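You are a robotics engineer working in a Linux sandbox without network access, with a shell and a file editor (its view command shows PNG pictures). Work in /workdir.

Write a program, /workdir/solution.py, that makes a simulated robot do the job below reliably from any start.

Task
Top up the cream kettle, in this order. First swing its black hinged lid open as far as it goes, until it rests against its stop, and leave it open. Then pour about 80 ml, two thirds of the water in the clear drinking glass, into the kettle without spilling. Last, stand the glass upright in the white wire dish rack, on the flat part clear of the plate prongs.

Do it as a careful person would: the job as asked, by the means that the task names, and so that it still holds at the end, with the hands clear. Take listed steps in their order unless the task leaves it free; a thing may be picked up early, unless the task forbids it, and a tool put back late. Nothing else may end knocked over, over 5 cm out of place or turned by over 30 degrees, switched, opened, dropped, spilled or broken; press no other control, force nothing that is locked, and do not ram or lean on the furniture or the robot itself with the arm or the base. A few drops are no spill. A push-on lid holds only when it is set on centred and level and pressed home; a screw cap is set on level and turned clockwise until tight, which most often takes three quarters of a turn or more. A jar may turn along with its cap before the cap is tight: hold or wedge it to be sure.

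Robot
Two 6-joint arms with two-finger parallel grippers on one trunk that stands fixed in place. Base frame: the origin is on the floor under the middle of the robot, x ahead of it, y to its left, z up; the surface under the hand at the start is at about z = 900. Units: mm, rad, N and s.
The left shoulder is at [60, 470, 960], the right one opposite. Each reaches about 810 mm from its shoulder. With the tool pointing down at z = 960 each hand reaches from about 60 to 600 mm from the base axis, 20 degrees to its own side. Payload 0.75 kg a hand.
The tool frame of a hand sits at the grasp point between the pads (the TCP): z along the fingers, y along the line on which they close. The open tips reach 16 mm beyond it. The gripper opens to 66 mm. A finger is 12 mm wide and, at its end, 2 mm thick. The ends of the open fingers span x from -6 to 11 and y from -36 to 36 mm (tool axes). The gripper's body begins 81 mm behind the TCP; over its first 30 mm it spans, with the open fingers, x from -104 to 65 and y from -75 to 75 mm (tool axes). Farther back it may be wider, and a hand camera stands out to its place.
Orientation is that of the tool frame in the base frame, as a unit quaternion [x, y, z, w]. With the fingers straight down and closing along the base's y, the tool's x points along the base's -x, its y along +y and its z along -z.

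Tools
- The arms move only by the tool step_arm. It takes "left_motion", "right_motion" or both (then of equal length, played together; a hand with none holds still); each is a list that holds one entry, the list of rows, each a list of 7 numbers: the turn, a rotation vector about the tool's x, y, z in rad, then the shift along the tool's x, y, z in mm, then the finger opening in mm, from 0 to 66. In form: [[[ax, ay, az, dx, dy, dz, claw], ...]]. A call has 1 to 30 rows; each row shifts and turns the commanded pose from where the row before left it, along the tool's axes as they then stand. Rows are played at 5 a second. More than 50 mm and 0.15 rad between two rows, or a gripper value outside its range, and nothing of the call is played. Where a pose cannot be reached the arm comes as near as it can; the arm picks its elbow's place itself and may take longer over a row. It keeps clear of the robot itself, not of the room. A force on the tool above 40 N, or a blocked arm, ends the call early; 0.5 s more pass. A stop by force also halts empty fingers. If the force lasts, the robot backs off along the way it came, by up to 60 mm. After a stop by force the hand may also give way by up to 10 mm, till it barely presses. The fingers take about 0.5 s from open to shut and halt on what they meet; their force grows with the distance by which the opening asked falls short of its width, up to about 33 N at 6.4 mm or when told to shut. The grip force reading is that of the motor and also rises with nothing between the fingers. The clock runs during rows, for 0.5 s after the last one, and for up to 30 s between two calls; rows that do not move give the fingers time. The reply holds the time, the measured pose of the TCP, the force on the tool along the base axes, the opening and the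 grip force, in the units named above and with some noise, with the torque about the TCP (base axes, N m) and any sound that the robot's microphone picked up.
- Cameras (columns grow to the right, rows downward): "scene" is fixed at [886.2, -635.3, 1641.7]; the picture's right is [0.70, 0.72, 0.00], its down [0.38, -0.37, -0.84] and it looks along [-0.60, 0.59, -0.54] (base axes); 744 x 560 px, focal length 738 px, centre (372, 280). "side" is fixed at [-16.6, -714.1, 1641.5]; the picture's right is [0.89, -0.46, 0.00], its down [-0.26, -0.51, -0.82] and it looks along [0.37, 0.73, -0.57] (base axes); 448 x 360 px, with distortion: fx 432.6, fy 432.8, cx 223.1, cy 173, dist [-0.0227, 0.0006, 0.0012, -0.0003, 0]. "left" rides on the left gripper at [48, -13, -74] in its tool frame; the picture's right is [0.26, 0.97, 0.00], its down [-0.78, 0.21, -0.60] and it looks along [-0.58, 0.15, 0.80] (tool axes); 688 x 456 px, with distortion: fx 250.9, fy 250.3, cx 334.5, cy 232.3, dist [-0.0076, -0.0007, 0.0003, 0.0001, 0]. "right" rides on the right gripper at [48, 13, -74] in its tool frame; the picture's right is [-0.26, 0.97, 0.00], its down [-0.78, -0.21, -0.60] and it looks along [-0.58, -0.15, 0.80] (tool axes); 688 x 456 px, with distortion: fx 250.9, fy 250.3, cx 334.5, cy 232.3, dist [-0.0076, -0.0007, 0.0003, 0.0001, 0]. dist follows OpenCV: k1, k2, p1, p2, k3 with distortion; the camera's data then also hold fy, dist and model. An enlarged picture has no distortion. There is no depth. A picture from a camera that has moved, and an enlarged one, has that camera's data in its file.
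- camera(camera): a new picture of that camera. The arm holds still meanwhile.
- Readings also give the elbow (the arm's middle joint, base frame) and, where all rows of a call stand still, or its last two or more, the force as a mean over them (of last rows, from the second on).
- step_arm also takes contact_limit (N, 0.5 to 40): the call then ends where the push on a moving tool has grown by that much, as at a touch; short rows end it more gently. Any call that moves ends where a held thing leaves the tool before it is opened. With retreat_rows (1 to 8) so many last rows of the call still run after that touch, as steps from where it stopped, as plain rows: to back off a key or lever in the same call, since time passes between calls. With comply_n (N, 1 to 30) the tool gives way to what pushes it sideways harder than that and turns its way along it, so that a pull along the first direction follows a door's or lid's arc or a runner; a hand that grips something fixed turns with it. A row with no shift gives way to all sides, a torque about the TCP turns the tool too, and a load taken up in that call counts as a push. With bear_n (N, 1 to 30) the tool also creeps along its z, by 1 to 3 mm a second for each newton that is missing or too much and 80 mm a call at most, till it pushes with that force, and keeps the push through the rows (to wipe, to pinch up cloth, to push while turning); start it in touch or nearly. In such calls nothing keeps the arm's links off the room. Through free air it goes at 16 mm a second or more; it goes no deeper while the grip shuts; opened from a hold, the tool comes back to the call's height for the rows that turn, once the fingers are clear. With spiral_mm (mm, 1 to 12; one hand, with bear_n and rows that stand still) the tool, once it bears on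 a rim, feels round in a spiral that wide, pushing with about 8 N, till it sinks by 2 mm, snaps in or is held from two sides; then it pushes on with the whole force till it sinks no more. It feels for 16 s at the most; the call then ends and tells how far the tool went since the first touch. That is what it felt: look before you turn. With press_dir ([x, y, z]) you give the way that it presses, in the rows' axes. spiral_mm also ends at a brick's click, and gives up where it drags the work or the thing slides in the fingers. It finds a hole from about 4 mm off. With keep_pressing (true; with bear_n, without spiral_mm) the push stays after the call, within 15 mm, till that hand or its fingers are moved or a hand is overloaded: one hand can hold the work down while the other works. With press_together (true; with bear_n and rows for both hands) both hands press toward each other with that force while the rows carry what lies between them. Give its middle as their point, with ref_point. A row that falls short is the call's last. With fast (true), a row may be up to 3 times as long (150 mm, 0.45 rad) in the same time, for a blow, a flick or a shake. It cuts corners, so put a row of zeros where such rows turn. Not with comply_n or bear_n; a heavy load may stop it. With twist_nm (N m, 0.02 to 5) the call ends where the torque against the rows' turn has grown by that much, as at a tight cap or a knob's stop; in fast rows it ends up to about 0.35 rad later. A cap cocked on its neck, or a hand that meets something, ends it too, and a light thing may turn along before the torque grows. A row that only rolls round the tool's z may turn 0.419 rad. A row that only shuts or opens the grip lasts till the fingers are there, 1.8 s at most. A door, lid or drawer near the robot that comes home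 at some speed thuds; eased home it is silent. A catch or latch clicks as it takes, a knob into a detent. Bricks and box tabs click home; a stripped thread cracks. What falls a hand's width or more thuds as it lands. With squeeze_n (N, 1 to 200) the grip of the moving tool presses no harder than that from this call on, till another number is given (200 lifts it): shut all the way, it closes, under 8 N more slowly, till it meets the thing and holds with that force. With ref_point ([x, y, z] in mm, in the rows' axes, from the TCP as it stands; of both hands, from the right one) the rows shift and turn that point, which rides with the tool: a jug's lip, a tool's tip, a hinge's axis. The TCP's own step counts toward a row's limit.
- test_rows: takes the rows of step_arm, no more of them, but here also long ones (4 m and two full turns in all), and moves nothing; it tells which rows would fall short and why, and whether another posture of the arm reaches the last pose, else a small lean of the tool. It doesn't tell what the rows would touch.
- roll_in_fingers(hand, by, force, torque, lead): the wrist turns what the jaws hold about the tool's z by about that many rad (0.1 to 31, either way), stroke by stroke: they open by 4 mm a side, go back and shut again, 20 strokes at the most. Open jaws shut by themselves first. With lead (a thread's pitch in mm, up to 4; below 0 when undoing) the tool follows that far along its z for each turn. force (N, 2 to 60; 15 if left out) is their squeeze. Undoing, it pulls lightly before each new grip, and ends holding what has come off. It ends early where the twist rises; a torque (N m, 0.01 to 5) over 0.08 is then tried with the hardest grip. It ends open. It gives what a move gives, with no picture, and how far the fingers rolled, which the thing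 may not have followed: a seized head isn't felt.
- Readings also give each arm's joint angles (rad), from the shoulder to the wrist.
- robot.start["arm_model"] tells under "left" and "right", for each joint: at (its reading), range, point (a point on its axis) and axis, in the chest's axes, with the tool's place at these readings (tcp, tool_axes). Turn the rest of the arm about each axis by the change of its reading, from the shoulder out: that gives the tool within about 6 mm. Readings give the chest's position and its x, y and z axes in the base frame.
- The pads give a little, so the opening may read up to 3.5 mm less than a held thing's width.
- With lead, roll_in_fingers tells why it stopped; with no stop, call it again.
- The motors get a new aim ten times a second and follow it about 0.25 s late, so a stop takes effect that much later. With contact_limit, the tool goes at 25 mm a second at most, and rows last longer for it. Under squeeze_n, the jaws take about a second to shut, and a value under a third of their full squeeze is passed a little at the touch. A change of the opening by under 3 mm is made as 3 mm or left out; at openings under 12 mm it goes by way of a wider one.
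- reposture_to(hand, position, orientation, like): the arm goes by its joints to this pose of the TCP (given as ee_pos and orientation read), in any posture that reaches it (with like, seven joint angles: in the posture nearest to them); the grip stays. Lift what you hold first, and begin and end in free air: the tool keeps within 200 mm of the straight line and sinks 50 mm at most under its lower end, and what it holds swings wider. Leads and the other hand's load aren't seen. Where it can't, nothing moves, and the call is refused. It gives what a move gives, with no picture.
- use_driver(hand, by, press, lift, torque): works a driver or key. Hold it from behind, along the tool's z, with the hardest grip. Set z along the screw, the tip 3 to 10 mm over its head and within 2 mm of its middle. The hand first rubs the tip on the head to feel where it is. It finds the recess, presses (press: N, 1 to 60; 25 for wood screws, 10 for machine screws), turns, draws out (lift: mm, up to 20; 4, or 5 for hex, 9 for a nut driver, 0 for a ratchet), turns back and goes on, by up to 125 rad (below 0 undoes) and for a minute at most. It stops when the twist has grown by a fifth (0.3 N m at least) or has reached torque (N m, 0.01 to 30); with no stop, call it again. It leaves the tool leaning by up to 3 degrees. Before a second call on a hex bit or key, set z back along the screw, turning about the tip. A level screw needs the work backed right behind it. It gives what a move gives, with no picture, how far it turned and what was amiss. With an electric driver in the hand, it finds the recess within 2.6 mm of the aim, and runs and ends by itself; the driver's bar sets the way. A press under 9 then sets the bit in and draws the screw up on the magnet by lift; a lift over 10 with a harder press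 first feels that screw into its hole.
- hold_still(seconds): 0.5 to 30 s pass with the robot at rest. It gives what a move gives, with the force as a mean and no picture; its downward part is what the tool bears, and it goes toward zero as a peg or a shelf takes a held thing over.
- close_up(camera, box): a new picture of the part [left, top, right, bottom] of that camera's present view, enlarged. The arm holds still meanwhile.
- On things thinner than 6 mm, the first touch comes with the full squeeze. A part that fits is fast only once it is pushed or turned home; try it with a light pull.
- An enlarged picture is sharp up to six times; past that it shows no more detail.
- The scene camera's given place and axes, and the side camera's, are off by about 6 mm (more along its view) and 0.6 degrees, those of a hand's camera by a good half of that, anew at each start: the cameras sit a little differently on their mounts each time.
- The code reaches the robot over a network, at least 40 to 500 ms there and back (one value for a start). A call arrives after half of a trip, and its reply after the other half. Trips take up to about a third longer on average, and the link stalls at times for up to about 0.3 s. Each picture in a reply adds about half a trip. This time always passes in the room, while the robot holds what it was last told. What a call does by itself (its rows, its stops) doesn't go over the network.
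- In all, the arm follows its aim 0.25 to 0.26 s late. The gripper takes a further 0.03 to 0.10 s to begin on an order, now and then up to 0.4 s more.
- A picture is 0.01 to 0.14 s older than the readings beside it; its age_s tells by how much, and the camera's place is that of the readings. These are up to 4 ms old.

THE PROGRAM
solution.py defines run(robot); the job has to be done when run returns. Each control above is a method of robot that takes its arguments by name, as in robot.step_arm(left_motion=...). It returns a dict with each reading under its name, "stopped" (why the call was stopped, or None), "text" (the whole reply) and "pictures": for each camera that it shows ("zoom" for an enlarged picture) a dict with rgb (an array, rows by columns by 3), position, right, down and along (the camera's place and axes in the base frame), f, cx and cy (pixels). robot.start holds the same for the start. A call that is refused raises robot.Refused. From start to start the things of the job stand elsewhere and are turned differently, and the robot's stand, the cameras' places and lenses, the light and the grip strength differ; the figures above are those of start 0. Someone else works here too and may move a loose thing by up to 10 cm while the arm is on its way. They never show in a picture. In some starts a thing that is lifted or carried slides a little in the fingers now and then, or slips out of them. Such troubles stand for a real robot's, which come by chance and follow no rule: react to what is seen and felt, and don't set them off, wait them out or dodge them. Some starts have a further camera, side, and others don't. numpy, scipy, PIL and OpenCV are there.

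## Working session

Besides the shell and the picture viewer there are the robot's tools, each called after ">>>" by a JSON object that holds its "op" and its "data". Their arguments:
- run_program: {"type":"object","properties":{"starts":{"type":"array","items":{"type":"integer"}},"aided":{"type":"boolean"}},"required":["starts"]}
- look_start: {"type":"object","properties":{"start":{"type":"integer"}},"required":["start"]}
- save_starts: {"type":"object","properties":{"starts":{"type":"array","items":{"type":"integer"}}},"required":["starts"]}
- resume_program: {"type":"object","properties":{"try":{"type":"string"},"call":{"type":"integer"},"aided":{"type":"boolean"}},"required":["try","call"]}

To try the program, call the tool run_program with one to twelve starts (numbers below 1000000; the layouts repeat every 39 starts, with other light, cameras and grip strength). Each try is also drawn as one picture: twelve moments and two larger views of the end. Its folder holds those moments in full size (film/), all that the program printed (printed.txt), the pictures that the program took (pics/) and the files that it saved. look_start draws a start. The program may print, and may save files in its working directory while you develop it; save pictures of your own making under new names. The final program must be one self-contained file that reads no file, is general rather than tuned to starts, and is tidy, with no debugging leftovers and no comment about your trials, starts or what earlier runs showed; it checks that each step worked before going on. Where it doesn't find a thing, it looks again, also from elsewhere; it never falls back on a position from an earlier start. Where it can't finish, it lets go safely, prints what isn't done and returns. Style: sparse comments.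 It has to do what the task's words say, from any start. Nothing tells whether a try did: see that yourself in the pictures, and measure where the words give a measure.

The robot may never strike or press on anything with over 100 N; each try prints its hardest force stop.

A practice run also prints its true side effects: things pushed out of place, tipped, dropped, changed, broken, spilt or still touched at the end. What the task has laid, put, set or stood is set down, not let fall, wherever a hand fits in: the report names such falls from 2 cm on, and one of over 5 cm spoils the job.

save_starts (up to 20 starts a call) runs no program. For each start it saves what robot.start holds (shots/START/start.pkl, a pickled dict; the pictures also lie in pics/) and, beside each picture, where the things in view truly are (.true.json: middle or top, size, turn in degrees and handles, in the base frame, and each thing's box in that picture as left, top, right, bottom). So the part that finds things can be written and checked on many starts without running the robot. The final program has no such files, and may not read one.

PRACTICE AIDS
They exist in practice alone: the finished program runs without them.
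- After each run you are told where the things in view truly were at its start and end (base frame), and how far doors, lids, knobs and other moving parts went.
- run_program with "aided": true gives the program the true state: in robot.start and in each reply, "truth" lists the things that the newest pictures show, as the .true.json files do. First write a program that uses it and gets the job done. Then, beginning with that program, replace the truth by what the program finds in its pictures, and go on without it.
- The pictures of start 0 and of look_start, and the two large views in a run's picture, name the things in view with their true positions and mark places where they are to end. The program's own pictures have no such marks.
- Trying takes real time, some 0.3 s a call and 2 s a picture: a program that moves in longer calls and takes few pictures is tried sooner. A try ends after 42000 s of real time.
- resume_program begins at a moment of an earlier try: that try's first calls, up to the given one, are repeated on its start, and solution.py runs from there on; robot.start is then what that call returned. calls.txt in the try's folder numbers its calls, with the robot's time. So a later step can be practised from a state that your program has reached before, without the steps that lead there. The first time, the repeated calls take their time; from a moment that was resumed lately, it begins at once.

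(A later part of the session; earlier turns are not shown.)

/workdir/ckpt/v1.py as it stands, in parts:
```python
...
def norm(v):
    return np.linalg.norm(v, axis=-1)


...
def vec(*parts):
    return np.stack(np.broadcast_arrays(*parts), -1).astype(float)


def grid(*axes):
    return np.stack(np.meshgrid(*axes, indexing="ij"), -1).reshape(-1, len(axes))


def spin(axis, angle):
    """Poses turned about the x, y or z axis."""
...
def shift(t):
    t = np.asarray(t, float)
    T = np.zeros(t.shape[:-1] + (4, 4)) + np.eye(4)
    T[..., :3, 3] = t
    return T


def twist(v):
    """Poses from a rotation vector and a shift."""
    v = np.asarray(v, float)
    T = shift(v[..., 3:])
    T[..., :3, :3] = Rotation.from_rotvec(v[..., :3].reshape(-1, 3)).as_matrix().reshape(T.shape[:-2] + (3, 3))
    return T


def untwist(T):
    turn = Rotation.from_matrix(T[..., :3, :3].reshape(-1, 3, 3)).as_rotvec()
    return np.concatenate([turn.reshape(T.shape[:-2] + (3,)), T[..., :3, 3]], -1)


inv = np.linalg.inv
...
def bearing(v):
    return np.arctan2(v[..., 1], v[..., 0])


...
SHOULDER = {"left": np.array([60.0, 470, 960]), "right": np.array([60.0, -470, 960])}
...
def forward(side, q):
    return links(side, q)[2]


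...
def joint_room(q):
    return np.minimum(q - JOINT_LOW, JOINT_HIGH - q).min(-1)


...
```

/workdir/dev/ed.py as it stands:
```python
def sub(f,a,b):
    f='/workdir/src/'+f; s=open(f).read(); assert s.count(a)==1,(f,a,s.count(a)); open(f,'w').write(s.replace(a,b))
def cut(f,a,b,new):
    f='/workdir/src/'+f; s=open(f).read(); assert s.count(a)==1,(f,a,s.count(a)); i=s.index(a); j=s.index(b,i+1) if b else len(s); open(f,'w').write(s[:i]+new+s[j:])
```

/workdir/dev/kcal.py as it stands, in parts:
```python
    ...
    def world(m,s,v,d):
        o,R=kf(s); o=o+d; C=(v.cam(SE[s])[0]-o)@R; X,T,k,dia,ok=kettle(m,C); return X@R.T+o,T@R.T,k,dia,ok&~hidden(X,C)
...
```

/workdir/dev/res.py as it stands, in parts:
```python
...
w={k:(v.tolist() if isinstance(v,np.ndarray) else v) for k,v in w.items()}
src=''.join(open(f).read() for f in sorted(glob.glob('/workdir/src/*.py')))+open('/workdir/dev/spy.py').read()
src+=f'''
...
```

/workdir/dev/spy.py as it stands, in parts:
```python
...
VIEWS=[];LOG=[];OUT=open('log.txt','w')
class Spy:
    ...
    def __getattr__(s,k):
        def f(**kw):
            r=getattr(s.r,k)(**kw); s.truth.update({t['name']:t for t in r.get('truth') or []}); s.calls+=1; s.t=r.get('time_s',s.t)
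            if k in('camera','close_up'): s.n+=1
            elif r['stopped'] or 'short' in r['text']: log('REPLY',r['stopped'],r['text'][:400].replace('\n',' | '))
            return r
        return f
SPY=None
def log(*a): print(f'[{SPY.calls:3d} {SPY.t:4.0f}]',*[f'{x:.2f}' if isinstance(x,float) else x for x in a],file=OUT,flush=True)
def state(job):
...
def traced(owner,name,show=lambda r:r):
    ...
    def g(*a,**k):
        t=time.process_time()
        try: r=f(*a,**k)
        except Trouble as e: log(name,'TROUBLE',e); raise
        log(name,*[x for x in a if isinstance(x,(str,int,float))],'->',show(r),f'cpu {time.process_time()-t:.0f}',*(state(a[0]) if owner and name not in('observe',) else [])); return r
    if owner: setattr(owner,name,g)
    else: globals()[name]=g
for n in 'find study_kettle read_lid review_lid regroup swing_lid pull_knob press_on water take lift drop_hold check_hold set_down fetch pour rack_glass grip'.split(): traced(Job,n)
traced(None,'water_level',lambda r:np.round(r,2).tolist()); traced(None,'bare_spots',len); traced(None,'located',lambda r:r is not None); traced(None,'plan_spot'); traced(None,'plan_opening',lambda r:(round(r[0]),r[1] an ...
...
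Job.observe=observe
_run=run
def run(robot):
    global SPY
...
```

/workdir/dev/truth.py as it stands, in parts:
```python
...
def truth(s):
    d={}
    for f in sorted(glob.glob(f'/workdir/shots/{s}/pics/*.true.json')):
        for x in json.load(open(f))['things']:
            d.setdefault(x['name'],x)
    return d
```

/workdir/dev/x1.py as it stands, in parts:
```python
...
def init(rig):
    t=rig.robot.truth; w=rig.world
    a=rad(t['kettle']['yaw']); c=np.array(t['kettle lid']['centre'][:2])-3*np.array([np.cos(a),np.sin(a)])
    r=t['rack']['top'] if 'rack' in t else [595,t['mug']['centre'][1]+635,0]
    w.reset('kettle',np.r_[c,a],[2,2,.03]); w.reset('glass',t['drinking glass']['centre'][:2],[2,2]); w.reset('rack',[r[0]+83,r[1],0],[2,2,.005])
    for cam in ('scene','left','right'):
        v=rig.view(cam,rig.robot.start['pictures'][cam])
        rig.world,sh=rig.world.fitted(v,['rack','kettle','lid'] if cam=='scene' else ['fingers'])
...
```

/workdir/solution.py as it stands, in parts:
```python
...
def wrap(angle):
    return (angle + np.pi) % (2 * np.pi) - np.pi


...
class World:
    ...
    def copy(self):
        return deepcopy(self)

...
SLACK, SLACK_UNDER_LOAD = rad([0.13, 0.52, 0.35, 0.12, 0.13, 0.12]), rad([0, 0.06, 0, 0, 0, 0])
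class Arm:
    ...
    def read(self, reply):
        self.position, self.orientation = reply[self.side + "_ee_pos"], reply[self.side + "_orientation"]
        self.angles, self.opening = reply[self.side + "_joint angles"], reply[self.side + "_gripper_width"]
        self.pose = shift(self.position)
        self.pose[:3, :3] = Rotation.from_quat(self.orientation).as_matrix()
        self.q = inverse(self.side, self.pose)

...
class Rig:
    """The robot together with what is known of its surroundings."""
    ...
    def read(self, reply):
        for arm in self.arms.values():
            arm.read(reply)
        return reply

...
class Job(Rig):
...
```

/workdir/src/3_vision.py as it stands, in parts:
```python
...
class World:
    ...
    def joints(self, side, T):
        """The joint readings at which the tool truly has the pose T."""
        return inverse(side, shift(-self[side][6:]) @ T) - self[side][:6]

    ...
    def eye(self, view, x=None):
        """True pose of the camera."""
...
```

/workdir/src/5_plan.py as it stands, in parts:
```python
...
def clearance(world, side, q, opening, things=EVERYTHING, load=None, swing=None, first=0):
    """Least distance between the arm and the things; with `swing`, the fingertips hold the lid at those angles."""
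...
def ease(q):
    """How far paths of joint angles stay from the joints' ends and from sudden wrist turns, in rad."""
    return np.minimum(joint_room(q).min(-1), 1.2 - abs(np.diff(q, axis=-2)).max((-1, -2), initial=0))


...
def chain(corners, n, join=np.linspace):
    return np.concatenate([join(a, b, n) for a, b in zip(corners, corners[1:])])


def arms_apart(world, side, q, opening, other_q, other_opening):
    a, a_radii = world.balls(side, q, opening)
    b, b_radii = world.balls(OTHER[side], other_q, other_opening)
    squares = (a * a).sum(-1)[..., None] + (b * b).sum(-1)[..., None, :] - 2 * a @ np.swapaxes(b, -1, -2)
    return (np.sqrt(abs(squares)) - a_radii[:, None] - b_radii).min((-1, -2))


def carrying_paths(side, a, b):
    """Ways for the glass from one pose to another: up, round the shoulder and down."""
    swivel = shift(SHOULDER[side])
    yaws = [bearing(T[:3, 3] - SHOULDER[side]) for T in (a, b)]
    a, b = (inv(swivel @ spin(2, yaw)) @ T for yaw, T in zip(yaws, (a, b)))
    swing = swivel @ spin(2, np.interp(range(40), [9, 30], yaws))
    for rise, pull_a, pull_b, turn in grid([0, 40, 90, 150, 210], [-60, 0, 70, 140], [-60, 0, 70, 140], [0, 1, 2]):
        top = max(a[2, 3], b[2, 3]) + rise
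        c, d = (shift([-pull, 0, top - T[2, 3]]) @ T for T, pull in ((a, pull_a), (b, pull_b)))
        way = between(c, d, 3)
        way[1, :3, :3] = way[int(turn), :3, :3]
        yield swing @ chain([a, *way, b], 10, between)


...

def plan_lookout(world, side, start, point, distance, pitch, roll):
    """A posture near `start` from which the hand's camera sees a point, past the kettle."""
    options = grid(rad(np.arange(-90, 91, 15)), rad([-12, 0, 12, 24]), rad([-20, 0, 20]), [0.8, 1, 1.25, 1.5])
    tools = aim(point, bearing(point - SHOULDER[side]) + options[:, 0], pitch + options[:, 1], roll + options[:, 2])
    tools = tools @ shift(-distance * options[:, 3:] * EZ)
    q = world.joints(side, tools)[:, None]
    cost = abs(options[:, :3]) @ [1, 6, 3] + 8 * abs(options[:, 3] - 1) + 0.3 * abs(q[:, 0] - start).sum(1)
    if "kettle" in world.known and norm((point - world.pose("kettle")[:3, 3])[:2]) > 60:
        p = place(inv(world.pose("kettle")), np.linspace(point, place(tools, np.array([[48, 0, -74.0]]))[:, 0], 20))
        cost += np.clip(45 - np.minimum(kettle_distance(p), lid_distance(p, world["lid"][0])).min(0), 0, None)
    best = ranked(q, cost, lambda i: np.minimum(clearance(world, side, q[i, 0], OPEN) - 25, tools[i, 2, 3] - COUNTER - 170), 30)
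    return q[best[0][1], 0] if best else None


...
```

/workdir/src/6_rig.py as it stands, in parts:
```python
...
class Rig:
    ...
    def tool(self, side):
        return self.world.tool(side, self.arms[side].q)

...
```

```bash
cd /workdir/dev && python - <<'E'
from ed import *
cut('5_plan.py','def carrying_paths(','def plan_lookout','''def polar(side, T):
    """A pose as seen from the shoulder: its turn, then its distance, bearing and height."""
    yaw = bearing(T[:3, 3] - SHOULDER[side])
    return untwist(spin(2, -yaw) @ shift(-SHOULDER[side]) @ T) + yaw * np.eye(6)[4]


def from_polar(side, s):
    return shift(SHOULDER[side]) @ spin(2, s[..., 4]) @ twist(s * [1, 1, 1, 1, 0, 1])


def plan_route(world, side, start, goal, opening, load, other):
    """Joint path between two postures: by the joints with an empty hand, round the shoulder with the glass upright."""
    if load is None:
        a, b, jolt = start, goal, np.array([0.1, 0.12, 0.15, 0.1, 0.1, 0.1])
        leans = grid([0, 0.15, 0.3, 0.5, 0.8], [0, 0.15, 0.3, 0.5, 0.8])
        c, d = (end - lean[:, None] * np.eye(6)[1] for end, lean in zip((a, b), leans.T))
    else:
        a, b = (polar(side, world.tool(side, q) @ load) for q in (start, goal))
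        jolt = np.array([0, 0, 0.15, 30, 0.06, 25])
        rise, *pulls = grid([0, 40, 90, 150, 210], [-60, 0, 70, 140], [-60, 0, 70, 140]).T
        c, d = (vec(*end[:3], end[3] - pull, end[4], max(a[5], b[5]) + rise) for end, pull in zip((a, b), pulls))
    corners = np.array(np.broadcast_arrays(a, c, (c + d) / 2, d, b))

    def free(q):
        return np.minimum(clearance(world, side, q, opening, load=load), arms_apart(world, side, q, opening, other.q, other.opening))

    def room(q):
        """The ends may lie close to something; in between the path has to keep its distance."""
        tips = forward(side, q)[..., :3, 3]
        allowed = np.minimum(*[free(end) - 3 + 0.2 * norm(tips - tips[:, [k]]) for end, k in ((start, 0), (goal, -1))])
        return (free(q) + np.clip(30 - allowed, 0, None)).min(-1) - 15

    random = np.random.default_rng(0)
    for _ in range(12):
        q = chain(corners, 10).swapaxes(0, 1)
        if load is not None:
            q = world.joints(side, from_polar(side, q) @ inv(load))
        easy = ease(q) - min(joint_room(start) - 0.05, 0)
        gap = 100 * easy - 100
        gap[easy > 0] = room(q[easy > 0])
        order = np.argsort(abs(np.diff(q, axis=1)).sum(1) @ [2, 2, 2, 0.5, 0.5, 0.5]
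                           + 40 * np.clip(0.25 - easy, 0, None) + 60 * np.clip(1 - gap / 20, 0, None) ** 2)
        if gap[order[0]] > 8:
            break
        corners = np.tile(corners[:, order[:4]], (1, 15, 1))
        corners[1:-1, 4:] += jolt * random.normal(size=(3, 56, 6))
    return q[order[0]] if gap[order[0]] > 0 else None


''')
E
export OMP_NUM_THREADS=1 OPENBLAS_NUM_THREADS=1; (python dry.py 4 19 23 0 6 10 13 > a.txt 2>&1 &  python dry.py 31 35 14 34 18 17 28 > b.txt 2>&1; wait); cat a.txt b.txt | grep -v Poured | sort -n | head -45
```

```text
0 ok lid:r l(32,56) pour:l c8 d-45 e8 l(60,77) looks4 rows935 room0.18 cpu22
4 ok lid:l r(25,57) pour:r c10 d45 e8 l(60,77) looks4 rows970 room0.18 cpu15
6 ok lid:l l(15,62) pour:l c23 d75 e45 l(60,77) looks4 rows909 room0.17 cpu29
10 ok lid:l l(15,62) pour:l c24 d75 e45 l(60,77) looks4 rows926 room0.08 cpu24
13 ok lid:l l(15,62) pour:l c17 d-75 e45 l(60,77) looks4 rows950 room0.18 cpu20
14 ok lid:l r(15,62) pour:r c8 d45 e8 l(60,77) looks4 rows1013 room0.12 cpu16
17 ok lid:r l(32,56) pour:l c9 d-75 e18 l(55,88) looks4 rows868 room0.18 cpu17
18 ok lid:l l(15,62) pour:l c17 d60 e30 l(60,77) looks4 rows951 room0.09 cpu26
19 ok lid:l r(32,56) pour:r c8 d45 e8 l(60,77) looks4 rows981 room0.18 cpu15
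23 ok lid:l l(50,88) r(25,57) pour:r c8 d45 e8 l(60,77) looks4 rows1081 room0.05 cpu23
28 ok lid:l l(15,62) pour:l c13 d60 e30 l(55,88) looks4 rows938 room0.04 cpu17
31 ok lid:l l(50,88) r(25,57) pour:r c8 d45 e8 l(60,77) looks4 rows1088 room0.03 cpu18
34 ok lid:l l(50,88) r(20,58) pour:r c8 d45 e8 l(60,77) looks4 rows1049 room0.18 cpu19
35 ok lid:l r(15,62) pour:r c9 d45 e8 l(60,77) looks4 rows991 room0.10 cpu20
```

```bash
cd /workdir && python - <<'E'
s=open('dev/spy.py').read()
s=s.replace("""            elif r['stopped'] or 'short' in r['text']: log('REPLY',r['stopped'],r['text'][:400].replace('\\n',' | '))
""","""            else:
                odd=[l for l in r['text'].split('\\n') if l.strip() and not l.startswith(('left_','right_','time_s','chest','truth'))]
                if odd: log('REPLY',' | '.join(odd)[:300])
                if JOB: LOG.append((s.calls,k,list(kw)[0],{a:(x.command,x.trim,x.slack,r[a+'_ee_pos'],r[a+'_orientation'],r[a+'_wrist_force'],r[a+'_gripper_width']) for a,x in JOB[0].arms.items()},s.truth.get('drinking glass')))
""").replace("SPY=None\n","SPY=None; JOB=[]\n_init=Job.__init__\ndef init(self,r): _init(self,r); JOB.append(self)\nJob.__init__=init\n")
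s=s.replace("pour rack_glass grip'","pour rack_glass grip resync'")
s=s.replace("_run=run\n","""_held=held_in
def held_in(w,views,score):
    r=_held(w,views,score)
    if score:
        for v in views: VIEWS.append((v.n,'check_hold',v.camera,v.joints,v.openings,w.copy().__dict__,dict(SPY.truth)))
    print(f'{r[0]:.2f}{r[1]["held"][3:].round()}',end=' ',file=OUT); return r
_settle=Rig.settle
def settle(self,side,pose,within=1.2):
    n=SPY.calls; _settle(self,side,pose,within)
    if SPY.calls-n>2: log('  settle',side,SPY.calls-n,np.degrees(self.world.joints(side,pose)-self.arms[side].q),np.degrees(self.arms[side].trim),self.arms[side].slack/SLACK)
Rig.settle=settle
traced(None,'plan_pour',lambda r:[(round(c),round(np.degrees(wrap(p[1]-p[0]))),int(p[2])) for c,p in r[:1]])
_run=run
""")
s=s.replace("try: r=f(*a,**k)\n        except Trouble as e: log(name,'TROUBLE',e); raise\n","try: r=f(*a,**k)\n        except Trouble as e: log(name,'TROUBLE',e); raise\n        if name=='plan_pour' and not a[0].hand: return r\n")
s=s.replace("if isinstance(x,(str,int,float))]","if isinstance(x,(str,int))]")
open('dev/spy.py','w').write(s)
E
cat src/*.py dev/spy.py > solution.py; python -c "import ast;ast.parse(open('solution.py').read())"; cp -r src ckpt/src2
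```

```text
(no output)
```

>>> {"op": "run_program", "data": {"starts": [1,3,4,6,13,17,23,28], "aided": true}}

```text
start 1: the program ran to its end; ended at 518 s after 182 calls; force stops 0; side effects: kettle lid was not taken as far as it goes; picture: runs/017_start1/film.png
truly, at the start (base frame, mm): kettle lid middle [411.0, 17.0, 1099.0], turned to -0.0 degrees (shut 0.0, open 82.0); drinking glass middle [415.0, 157.0, 956.0], turned 78.0 degrees; kettle middle [410.0, -11.0, 998.0], turned -90.0 degrees; sponge middle [450.0, 605.0, 916.0]; dishwasher tablet middle [570.0, -470.0, 911.0], turned -83.0 degrees; dishwasher tablet middle [567.0, -432.0, 911.0], turned -86.0 degrees; tablet dish middle [570.0, -470.0, 917.0], turned -86.0 degrees; dishwasher tablet middle [573.0, -508.0, 911.0], turned -80.0 degrees; mug middle [565.0, -325.0, 947.0], turned -130.0 degrees; steel scourer middle [563.0, 606.0, 915.0]; dishwasher program dial middle [255.0, 340.0, 777.0], turned to 0.0 degrees (shut 0.0, open 240.0); washing-up liquid middle [665.0, 605.0, 1012.0], turned -15.0 degrees; carrot end middle [615.0, -665.0, 914.0], turned -80.0 degrees; carrot end middle [595.0, -700.0, 918.0], turned 50.0 degrees; teaspoon middle [665.0, -510.0, 907.0], turned -82.0 degrees
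truly, at the end (base frame, mm): kettle lid middle [411.0, 17.0, 1099.0], turned to -0.0 degrees (shut 0.0, open 82.0); drinking glass middle [415.0, 157.0, 956.0], turned 78.0 degrees; kettle middle [410.0, -11.0, 998.0], turned -90.0 degrees; rack top [595.0, 310.0, 928.0], turned -90.0 degrees; sponge middle [450.0, 605.0, 916.0]; dishwasher tablet middle [567.0, -432.0, 911.0], turned -86.0 degrees; dishwasher tablet middle [570.0, -470.0, 911.0], turned -83.0 degrees; tablet dish middle [570.0, -470.0, 917.0], turned -86.0 degrees; dishwasher tablet middle [573.0, -508.0, 911.0], turned -80.0 degrees; mug middle [565.0, -325.0, 947.0], turned -130.0 degrees; steel scourer middle [563.0, 606.0, 915.0]; dishwasher program dial middle [255.0, 340.0, 777.0], turned to 0.0 degrees (shut 0.0, open 240.0); washing-up liquid middle [665.0, 605.0, 1012.0], turned -15.0 degrees; carrot end middle [615.0, -665.0, 914.0], turned -80.0 degrees; carrot end middle [595.0, -700.0, 918.0], turned 50.0 degrees
truly, parts that move: kettle lid turns from 0 (shut) to 82 (open) degrees: -0 at the start, -0 to -0 on the way, -0 at the end; dishwasher program dial turns from 0 (shut) to 240 (open) degrees: 0 at the start, 0 to 0 on the way, 0 at the end; kettle switch turns from 0 (shut) to 14 (open) degrees: -0 at the start, -0 to -0 on the way, -0 at the end
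Setback: could not find the glass
Setback: could not find the glass
Setback: could not find the glass
Setback: could not find the glass
Setback: could not find the glass
Setback: could not find the glass
Not done: find the kettle, the glass and the rack; open the kettle's lid; pour the water; stand the glass in the rack

start 3: the program ran to its end; ended at 432 s after 223 calls; force stops 1, the hardest at 40 N; side effects: none; picture: runs/017_start3/film.png
truly, at the start (base frame, mm): kettle lid middle [362.0, -107.0, 1099.0], turned to -0.0 degrees (shut 0.0, open 82.0); drinking glass middle [410.0, 198.0, 956.0], turned 101.0 degrees; kettle middle [334.0, -101.0, 998.0], turned 169.0 degrees; rack top [595.0, 310.0, 928.0], turned -90.0 degrees; sponge middle [450.0, 605.0, 916.0]; dishwasher tablet middle [567.0, -432.0, 911.0], turned -86.0 degrees; dishwasher tablet middle [570.0, -470.0, 911.0], turned -83.0 degrees; tablet dish middle [570.0, -470.0, 917.0], turned -86.0 degrees; dishwasher tablet middle [573.0, -508.0, 911.0], turned -80.0 degrees; mug middle [565.0, -325.0, 947.0], turned -130.0 degrees; steel scourer middle [563.0, 606.0, 915.0]; washing-up liquid middle [665.0, 605.0, 1012.0], turned -15.0 degrees; carrot end middle [615.0, -665.0, 914.0], turned -80.0 degrees; carrot end middle [595.0, -700.0, 918.0], turned 50.0 degrees
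truly, at the end (base frame, mm): kettle lid middle [311.0, -94.0, 1156.0], turned to 82.0 degrees (shut 0.0, open 82.0); drinking glass middle [618.0, 317.0, 984.0], turned 74.0 degrees; kettle middle [333.0, -97.0, 998.0], turned 170.0 degrees; rack top [595.0, 310.0, 928.0], turned -90.0 degrees; sponge middle [450.0, 605.0, 916.0]; dishwasher tablet middle [567.0, -432.0, 911.0], turned -86.0 degrees; dishwasher tablet middle [570.0, -470.0, 911.0], turned -83.0 degrees; tablet dish middle [570.0, -470.0, 917.0], turned -86.0 degrees; dishwasher tablet middle [573.0, -508.0, 911.0], turned -80.0 degrees; steel scourer middle [563.0, 606.0, 915.0]; mug middle [565.0, -325.0, 947.0], turned -130.0 degrees; washing-up liquid middle [665.0, 605.0, 1012.0], turned -15.0 degrees; carrot end middle [615.0, -665.0, 914.0], turned -80.0 degrees; carrot end middle [595.0, -700.0, 918.0], turned 50.0 degrees
truly, parts that move: kettle lid turns from 0 (shut) to 82 (open) degrees: -0 at the start, -0 to 82 on the way, 82 at the end; kettle switch turns from 0 (shut) to 14 (open) degrees: -0 at the start, -0 to -0 on the way, 0 at the end; dishwasher program dial turns from 0 (shut) to 240 (open) degrees: 0 at the start, 0 to 0 on the way, 0 at the end
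Setback: the left arm was stopped (stopped in row 2 (left hand): the force on the tool passed its limit at 40 N (the readings are from after the stop); the commanded pose is now the measured one)
Poured 87 of 120 ml.

start 4: the program ran to its end; ended at 367 s after 189 calls; force stops 1, the hardest at 40 N; side effects: none; picture: runs/017_start4/film.png
truly, at the start (base frame, mm): kettle lid middle [366.0, -123.0, 1099.0], turned to -0.0 degrees (shut 0.0, open 82.0); drinking glass middle [322.0, 139.0, 956.0], turned 12.0 degrees; kettle middle [349.0, -101.0, 998.0], turned 129.0 degrees; rack top [595.0, 210.0, 928.0], turned -90.0 degrees; sponge middle [450.0, 505.0, 916.0]; mug middle [565.0, -425.0, 947.0], turned -130.0 degrees; steel scourer middle [563.0, 506.0, 915.0]; dishwasher tablet middle [567.0, -532.0, 911.0], turned -86.0 degrees; dishwasher tablet middle [570.0, -570.0, 911.0], turned -83.0 degrees; tablet dish middle [570.0, -570.0, 917.0], turned -86.0 degrees; dishwasher tablet middle [573.0, -608.0, 911.0], turned -80.0 degrees; washing-up liquid middle [665.0, 505.0, 1012.0], turned -15.0 degrees; dishwasher power button middle [264.0, 300.0, 771.0], slid to -0.0 (shut 0.0, open 2.0); top kitchen unit drawer middle [484.0, -353.0, 772.0], slid to 0.0 (shut 0.0, open 460.0); dishwasher program dial middle [255.0, 240.0, 777.0], turned to 0.0 degrees (shut 0.0, open 240.0)
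truly, at the end (base frame, mm): kettle lid middle [330.0, -78.0, 1156.0], turned to 82.0 degrees (shut 0.0, open 82.0); drinking glass middle [620.0, 277.0, 984.0], turned 3.0 degrees; kettle middle [345.0, -95.0, 998.0], turned 130.0 degrees; rack top [595.0, 210.0, 928.0], turned -90.0 degrees; sponge middle [450.0, 505.0, 916.0]; mug middle [565.0, -425.0, 947.0], turned -130.0 degrees; steel scourer middle [563.0, 506.0, 915.0]; dishwasher tablet middle [567.0, -532.0, 911.0], turned -86.0 degrees; dishwasher tablet middle [570.0, -570.0, 911.0], turned -83.0 degrees; tablet dish middle [570.0, -570.0, 917.0], turned -86.0 degrees; dishwasher tablet middle [573.0, -608.0, 911.0], turned -80.0 degrees; washing-up liquid middle [665.0, 505.0, 1012.0], turned -15.0 degrees; dishwasher power button middle [264.0, 300.0, 771.0], slid to -0.0 (shut 0.0, open 2.0); top kitchen unit drawer middle [484.0, -353.0, 772.0], slid to 0.0 (shut 0.0, open 460.0); dishwasher program dial middle [255.0, 240.0, 777.0], turned to 0.0 degrees (shut 0.0, open 240.0)
truly, parts that move: kettle lid turns from 0 (shut) to 82 (open) degrees: -0 at the start, -0 to 82 on the way, 82 at the end; dishwasher power button slides from 0 (shut) to 2 (open) mm: -0 at the start, -0 to -0 on the way, -0 at the end; top kitchen unit drawer slides from 0 (shut) to 460 (open) mm: 0 at the start, 0 to 0 on the way, 0 at the end; dishwasher program dial turns from 0 (shut) to 240 (open) degrees: 0 at the start, 0 to 0 on the way, 0 at the end; kettle switch turns from 0 (shut) to 14 (open) degrees: -0 at the start, -0 to -0 on the way, 0 at the end
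Setback: the left arm was stopped (stopped in row 6 (left hand): the force on the tool passed its limit at 40 N (the readings are from after the stop); the commanded pose is now the measured one)
Poured 83 of 119 ml.

start 6: the program ran to its end; ended at 343 s after 183 calls; force stops 0; side effects: none; picture: runs/017_start6/film.png
truly, at the start (base frame, mm): kettle lid middle [360.0, -27.0, 1099.0], turned to -0.0 degrees (shut 0.0, open 82.0); drinking glass middle [299.0, 315.0, 956.0], turned -12.0 degrees; kettle middle [357.0, 1.0, 998.0], turned 98.0 degrees; rack top [595.0, 310.0, 928.0], turned -90.0 degrees; sponge middle [450.0, 605.0, 916.0]; dishwasher tablet middle [567.0, -432.0, 911.0], turned -86.0 degrees; dishwasher tablet middle [570.0, -470.0, 911.0], turned -83.0 degrees; tablet dish middle [570.0, -470.0, 917.0], turned -86.0 degrees; dishwasher tablet middle [573.0, -508.0, 911.0], turned -80.0 degrees; mug middle [565.0, -325.0, 947.0], turned -130.0 degrees; steel scourer middle [563.0, 606.0, 915.0]; dishwasher program dial middle [255.0, 340.0, 777.0], turned to 0.0 degrees (shut 0.0, open 240.0); washing-up liquid middle [665.0, 605.0, 1012.0], turned -15.0 degrees; carrot end middle [615.0, -665.0, 914.0], turned -80.0 degrees; carrot end middle [595.0, -700.0, 918.0], turned 50.0 degrees
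truly, at the end (base frame, mm): kettle lid middle [350.0, 24.0, 1156.0], turned to 82.0 degrees (shut 0.0, open 82.0); drinking glass middle [620.0, 318.0, 984.0], turned -43.0 degrees; kettle middle [354.0, 3.0, 998.0], turned 99.0 degrees; rack top [595.0, 310.0, 928.0], turned -90.0 degrees; sponge middle [450.0, 605.0, 916.0]; dishwasher tablet middle [567.0, -432.0, 911.0], turned -86.0 degrees; dishwasher tablet middle [570.0, -470.0, 911.0], turned -83.0 degrees; tablet dish middle [570.0, -470.0, 917.0], turned -86.0 degrees; dishwasher tablet middle [573.0, -508.0, 911.0], turned -80.0 degrees; steel scourer middle [563.0, 606.0, 915.0]; mug middle [565.0, -325.0, 947.0], turned -130.0 degrees; dishwasher program dial middle [255.0, 340.0, 777.0], turned to 0.0 degrees (shut 0.0, open 240.0); washing-up liquid middle [665.0, 605.0, 1012.0], turned -15.0 degrees; carrot end middle [615.0, -665.0, 914.0], turned -80.0 degrees
truly, parts that move: kettle lid turns from 0 (shut) to 82 (open) degrees: -0 at the start, -0 to 82 on the way, 82 at the end; dishwasher program dial turns from 0 (shut) to 240 (open) degrees: 0 at the start, 0 to 0 on the way, 0 at the end; kettle switch turns from 0 (shut) to 14 (open) degrees: -0 at the start, -0 to -0 on the way, 0 at the end; top kitchen unit drawer slides from 0 (shut) to 460 (open) mm: 0 at the start, 0 to 0 on the way, 0 at the end; dishwasher start button slides from 0 (shut) to 2 (open) mm: -0 at the start, -0 to -0 on the way, -0 at the end
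Poured 84 of 118 ml.

start 13: the program ran to its end; ended at 610 s after 250 calls; force stops 4, the hardest at 40 N; side effects: kettle lid was not taken as far as it goes; picture: runs/017_start13/film.png
truly, at the start (base frame, mm): kettle lid middle [380.0, -117.0, 1099.0], turned to -0.0 degrees (shut 0.0, open 82.0); drinking glass middle [413.0, 177.0, 956.0], turned -135.0 degrees; kettle middle [352.0, -115.0, 998.0], turned 176.0 degrees; rack top [595.0, 110.0, 928.0], turned -90.0 degrees; sponge middle [450.0, 405.0, 916.0]; mug middle [565.0, -525.0, 947.0], turned -130.0 degrees; steel scourer middle [563.0, 406.0, 915.0]; dishwasher tablet middle [567.0, -632.0, 911.0], turned -86.0 degrees; washing-up liquid middle [665.0, 405.0, 1012.0], turned -15.0 degrees; dishwasher tablet middle [570.0, -670.0, 911.0], turned -83.0 degrees; tablet dish middle [570.0, -670.0, 917.0], turned -86.0 degrees; top kitchen unit drawer middle [484.0, -453.0, 772.0], slid to 0.0 (shut 0.0, open 460.0); dishwasher tablet middle [573.0, -708.0, 911.0], turned -80.0 degrees; dinner plate middle [642.0, -330.0, 912.0], turned -90.0 degrees
truly, at the end (base frame, mm): kettle lid middle [381.0, -113.0, 1099.0], turned to -0.0 degrees (shut 0.0, open 82.0); drinking glass middle [413.0, 177.0, 956.0], turned -135.0 degrees; kettle middle [353.0, -110.0, 998.0], turned 175.0 degrees; rack top [595.0, 110.0, 928.0], turned -90.0 degrees; sponge middle [450.0, 405.0, 916.0]; mug middle [565.0, -525.0, 947.0], turned -130.0 degrees; steel scourer middle [563.0, 406.0, 915.0]; washing-up liquid middle [665.0, 405.0, 1012.0], turned -15.0 degrees; dishwasher tablet middle [570.0, -670.0, 911.0], turned -83.0 degrees; tablet dish middle [570.0, -670.0, 917.0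], turned -86.0 degrees; top kitchen unit drawer middle [484.0, -453.0, 772.0], slid to 0.0 (shut 0.0, open 460.0); dishwasher tablet middle [573.0, -708.0, 911.0], turned -80.0 degrees; dinner plate middle [642.0, -330.0, 912.0], turned -90.0 degrees
truly, parts that move: kettle lid turns from 0 (shut) to 82 (open) degrees: -0 at the start, -0 to 0.1 on the way, -0 at the end; top kitchen unit drawer slides from 0 (shut) to 460 (open) mm: 0 at the start, 0 to 0 on the way, 0 at the end; kettle switch turns from 0 (shut) to 14 (open) degrees: -0 at the start, -0 to -0 on the way, 0 at the end; dishwasher program dial turns from 0 (shut) to 240 (open) degrees: 0 at the start, 0 to 0 on the way, 0 at the end
Setback: the left arm was stopped (stopped in row 1 (left hand): the force on the tool passed its limit at 40 N (the readings are from after the stop); the commanded pose is now the measured one)
Setback: the left arm was stopped (stopped in row 2 (left hand): the held thing left the tool; the commanded pose is now the measured one)
Setback: the left arm was stopped (stopped in row 2 (left hand): the force on the tool passed its limit at 40 N (the readings are from after the stop); the commanded pose is now the measured one)
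Setback: the left arm was stopped (stopped in row 1 (left hand): the held thing left the tool; the commanded pose is now the measured one)
Setback: the left arm was stopped (stopped in row 2 (left hand): the held thing left the tool; the commanded pose is now the measured one)
Setback: the left arm was stopped (stopped in row 2 (left hand): the force on the tool passed its limit at 40 N (the readings are from after the stop); the commanded pose is now the measured one)
Not done: open the kettle's lid; pour the water; stand the glass in the rack

start 17: the program ran to its end; ended at 406 s after 204 calls; force stops 1, the hardest at 40 N; side effects: spare glass is still touched; picture: runs/017_start17/film.png
truly, at the start (base frame, mm): kettle lid middle [425.0, -27.0, 1099.0], turned to -0.0 degrees (shut 0.0, open 82.0); drinking glass middle [418.0, 168.0, 956.0], turned -1.0 degrees; kettle middle [428.0, -55.0, 998.0], turned -83.0 degrees; rack top [695.0, 310.0, 928.0], turned -90.0 degrees; sponge middle [550.0, 605.0, 916.0]; dishwasher power button middle [364.0, 400.0, 771.0], slid to -0.0 (shut 0.0, open 2.0); dishwasher program dial middle [355.0, 340.0, 777.0], turned to 0.0 degrees (shut 0.0, open 240.0); dishwasher tablet middle [667.0, -432.0, 911.0], turned -86.0 degrees; dishwasher tablet middle [670.0, -470.0, 911.0], turned -83.0 degrees; tablet dish middle [670.0, -470.0, 917.0], turned -86.0 degrees; kettle switch middle [335.0, -91.0, 922.0], turned to -0.0 degrees (shut 0.0, open 14.0); dishwasher tablet middle [673.0, -508.0, 911.0], turned -80.0 degrees
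truly, at the end (base frame, mm): kettle lid middle [427.0, -77.0, 1156.0], turned to 82.0 degrees (shut 0.0, open 82.0); drinking glass middle [698.0, 409.0, 1014.0], turned 25.0 degrees; kettle middle [424.0, -56.0, 998.0], turned -84.0 degrees; rack top [695.0, 310.0, 928.0], turned -90.0 degrees; dish rack middle [778.0, 310.0, 966.0], turned -90.0 degrees; drip tray middle [778.0, 310.0, 906.0], turned -90.0 degrees; washing-up liquid middle [765.0, 605.0, 1012.0], turned -15.0 degrees; steel scourer middle [663.0, 606.0, 915.0]; sponge middle [550.0, 605.0, 916.0]; sink plug middle [875.0, 600.0, 916.0], turned -90.0 degrees; kettle base plug middle [1050.0, 550.0, 1030.0], turned 0.0 degrees; dish brush middle [735.0, 55.0, 920.0], turned 2.0 degrees; kettle base cord middle [1055.0, 318.0, 912.0]; soap pump middle [851.0, 775.0, 976.0], slid to -0.0 (shut 0.0, open 13.0); dishwasher program dial middle [355.0, 340.0, 777.0], turned to 0.0 degrees (shut 0.0, open 240.0); dishwasher tablet middle [667.0, -432.0, 911.0], turned -86.0 degrees
truly, parts that move: kettle lid turns from 0 (shut) to 82 (open) degrees: -0 at the start, -0 to 82 on the way, 82 at the end; dishwasher power button slides from 0 (shut) to 2 (open) mm: -0 at the start, -0 to -0 on the way, -0 at the end; dishwasher program dial turns from 0 (shut) to 240 (open) degrees: 0 at the start, 0 to 0 on the way, 0 at the end; kettle switch turns from 0 (shut) to 14 (open) degrees: -0 at the start, -0 to -0 on the way, 0 at the end; dishwasher start button slides from 0 (shut) to 2 (open) mm: -0 at the start, -0 to -0 on the way, -0 at the end; top kitchen unit drawer slides from 0 (shut) to 460 (open) mm: 0 at the start, 0 to 0 on the way, 0 at the end; soap pump slides from 0 (shut) to 13 (open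) mm: -0 at the start, -0 to -0 on the way, -0 at the end
Poured 82 of 121 ml.
Setback: the left arm was stopped (stopped in row 18 (left hand): the force on the tool passed its limit at 40 N (the readings are from after the stop); the commanded pose is now the measured one)
Setback: no free way for the left arm
Setback: no free way for the left arm
Setback: no free way for the left arm
Setback: no free way for the left arm
Setback: no free way for the left arm
Setback: no free way for the left arm
Setback: no free way for the left arm
Not done: stand the glass in the rack

start 23: the program ran to its end; ended at 582 s after 291 calls; force stops 2, the hardest at 40 N; side effects: none; picture: runs/017_start23/film.png
truly, at the start (base frame, mm): kettle lid middle [344.0, -122.0, 1099.0], turned to -0.0 degrees (shut 0.0, open 82.0); drinking glass middle [442.0, 344.0, 956.0], turned 59.0 degrees; kettle middle [334.0, -96.0, 998.0], turned 112.0 degrees; rack top [595.0, 260.0, 928.0], turned -90.0 degrees; sponge middle [450.0, 555.0, 916.0]; dishwasher tablet middle [567.0, -482.0, 911.0], turned -86.0 degrees; mug middle [565.0, -375.0, 947.0], turned -130.0 degrees; steel scourer middle [563.0, 556.0, 915.0]; dishwasher tablet middle [570.0, -520.0, 911.0], turned -83.0 degrees; tablet dish middle [570.0, -520.0, 917.0], turned -86.0 degrees; dishwasher tablet middle [573.0, -558.0, 911.0], turned -80.0 degrees; washing-up liquid middle [665.0, 555.0, 1012.0], turned -15.0 degrees; dishwasher program dial middle [255.0, 290.0, 777.0], turned to 0.0 degrees (shut 0.0, open 240.0)
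truly, at the end (base frame, mm): kettle lid middle [320.0, -70.0, 1156.0], turned to 81.8 degrees (shut 0.0, open 82.0); drinking glass middle [619.0, 267.0, 984.0], turned -53.0 degrees; kettle middle [328.0, -90.0, 998.0], turned 111.0 degrees; rack top [595.0, 260.0, 928.0], turned -90.0 degrees; sponge middle [450.0, 555.0, 916.0]; dishwasher tablet middle [567.0, -482.0, 911.0], turned -86.0 degrees; mug middle [565.0, -375.0, 947.0], turned -130.0 degrees; steel scourer middle [563.0, 556.0, 915.0]; dishwasher tablet middle [570.0, -520.0, 911.0], turned -83.0 degrees; tablet dish middle [570.0, -520.0, 917.0], turned -86.0 degrees; dishwasher tablet middle [573.0, -558.0, 911.0], turned -80.0 degrees; washing-up liquid middle [665.0, 555.0, 1012.0], turned -15.0 degrees; dishwasher program dial middle [255.0, 290.0, 777.0], turned to 0.0 degrees (shut 0.0, open 240.0)
truly, parts that move: kettle lid turns from 0 (shut) to 82 (open) degrees: -0 at the start, -0 to 82 on the way, 81.8 at the end; dishwasher program dial turns from 0 (shut) to 240 (open) degrees: 0 at the start, 0 to 0 on the way, 0 at the end; kettle switch turns from 0 (shut) to 14 (open) degrees: -0 at the start, -0 to -0 on the way, 0 at the end; top kitchen unit drawer slides from 0 (shut) to 460 (open) mm: 0 at the start, 0 to 0 on the way, 0 at the end; dishwasher power button slides from 0 (shut) to 2 (open) mm: -0 at the start, -0 to -0 on the way, -0 at the end
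Setback: the left arm was stopped (stopped in row 2 (left hand): the force on the tool passed its limit at 40 N (the readings are from after the stop); the commanded pose is now the measured one)
Setback: the left arm was stopped (stopped in row 2 (left hand): the force on the tool passed its limit at 40 N (the readings are from after the stop); the commanded pose is now the measured one)
Poured 84 of 119 ml.

start 28: the program ran to its end; ended at 345 s after 161 calls; force stops 1, the hardest at 40 N; side effects: spare glass is still touched; picture: runs/017_start28/film.png
truly, at the start (base frame, mm): kettle lid middle [418.0, -41.0, 1099.0], turned to -0.0 degrees (shut 0.0, open 82.0); drinking glass middle [456.0, 206.0, 956.0], turned -1.0 degrees; kettle middle [423.0, -13.0, 998.0], turned 82.0 degrees; rack top [695.0, 210.0, 928.0], turned -90.0 degrees; sponge middle [550.0, 505.0, 916.0]; dishwasher power button middle [364.0, 300.0, 771.0], slid to -0.0 (shut 0.0, open 2.0); mug middle [665.0, -425.0, 947.0], turned -130.0 degrees; steel scourer middle [663.0, 506.0, 915.0]; dishwasher tablet middle [667.0, -532.0, 911.0], turned -86.0 degrees; dishwasher program dial middle [355.0, 240.0, 777.0], turned to 0.0 degrees (shut 0.0, open 240.0)
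truly, at the end (base frame, mm): kettle lid middle [423.0, 8.0, 1156.0], turned to 81.9 degrees (shut 0.0, open 82.0); drinking glass middle [696.0, 308.0, 1018.0], turned 23.0 degrees; kettle middle [421.0, -13.0, 998.0], turned 81.0 degrees; rack top [695.0, 210.0, 928.0], turned -90.0 degrees; dish rack middle [778.0, 210.0, 966.0], turned -90.0 degrees; drip tray middle [778.0, 210.0, 906.0], turned -90.0 degrees; washing-up liquid middle [765.0, 505.0, 1012.0], turned -15.0 degrees; steel scourer middle [663.0, 506.0, 915.0]; sponge middle [550.0, 505.0, 916.0]; sink plug middle [875.0, 500.0, 916.0], turned -90.0 degrees; dish brush middle [735.0, -45.0, 920.0], turned 2.0 degrees; kettle switch middle [520.0, -4.0, 922.0], turned to 0.0 degrees (shut 0.0, open 14.0); kettle base cord middle [1055.0, 218.0, 912.0]; soap pump middle [851.0, 675.0, 976.0], slid to -0.0 (shut 0.0, open 13.0); mug middle [665.0, -425.0, 947.0], turned -130.0 degrees
truly, parts that move: kettle lid turns from 0 (shut) to 82 (open) degrees: -0 at the start, -0 to 82 on the way, 81.9 at the end; dishwasher power button slides from 0 (shut) to 2 (open) mm: -0 at the start, -0 to -0 on the way, -0 at the end; dishwasher program dial turns from 0 (shut) to 240 (open) degrees: 0 at the start, 0 to 0 on the way, 0 at the end; kettle switch turns from 0 (shut) to 14 (open) degrees: -0 at the start, -0 to -0 on the way, 0 at the end; dishwasher start button slides from 0 (shut) to 2 (open) mm: -0 at the start, -0 to -0 on the way, -0 at the end; soap pump slides from 0 (shut) to 13 (open) mm: -0 at the start, -0 to -0 on the way, -0 at the end
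Poured 82 of 121 ml.
Setback: the left arm was stopped (stopped in row 17 (left hand): the force on the tool passed its limit at 40 N (the readings are from after the stop); the commanded pose is now the measured one)
Setback: no free way for the left arm
Setback: no free way for the left arm
Setback: no free way for the left arm
Setback: no free way for the left arm
Setback: no free way for the left arm
Setback: no free way for the left arm
Setback: no free way for the left arm
Not done: stand the glass in the rack
```

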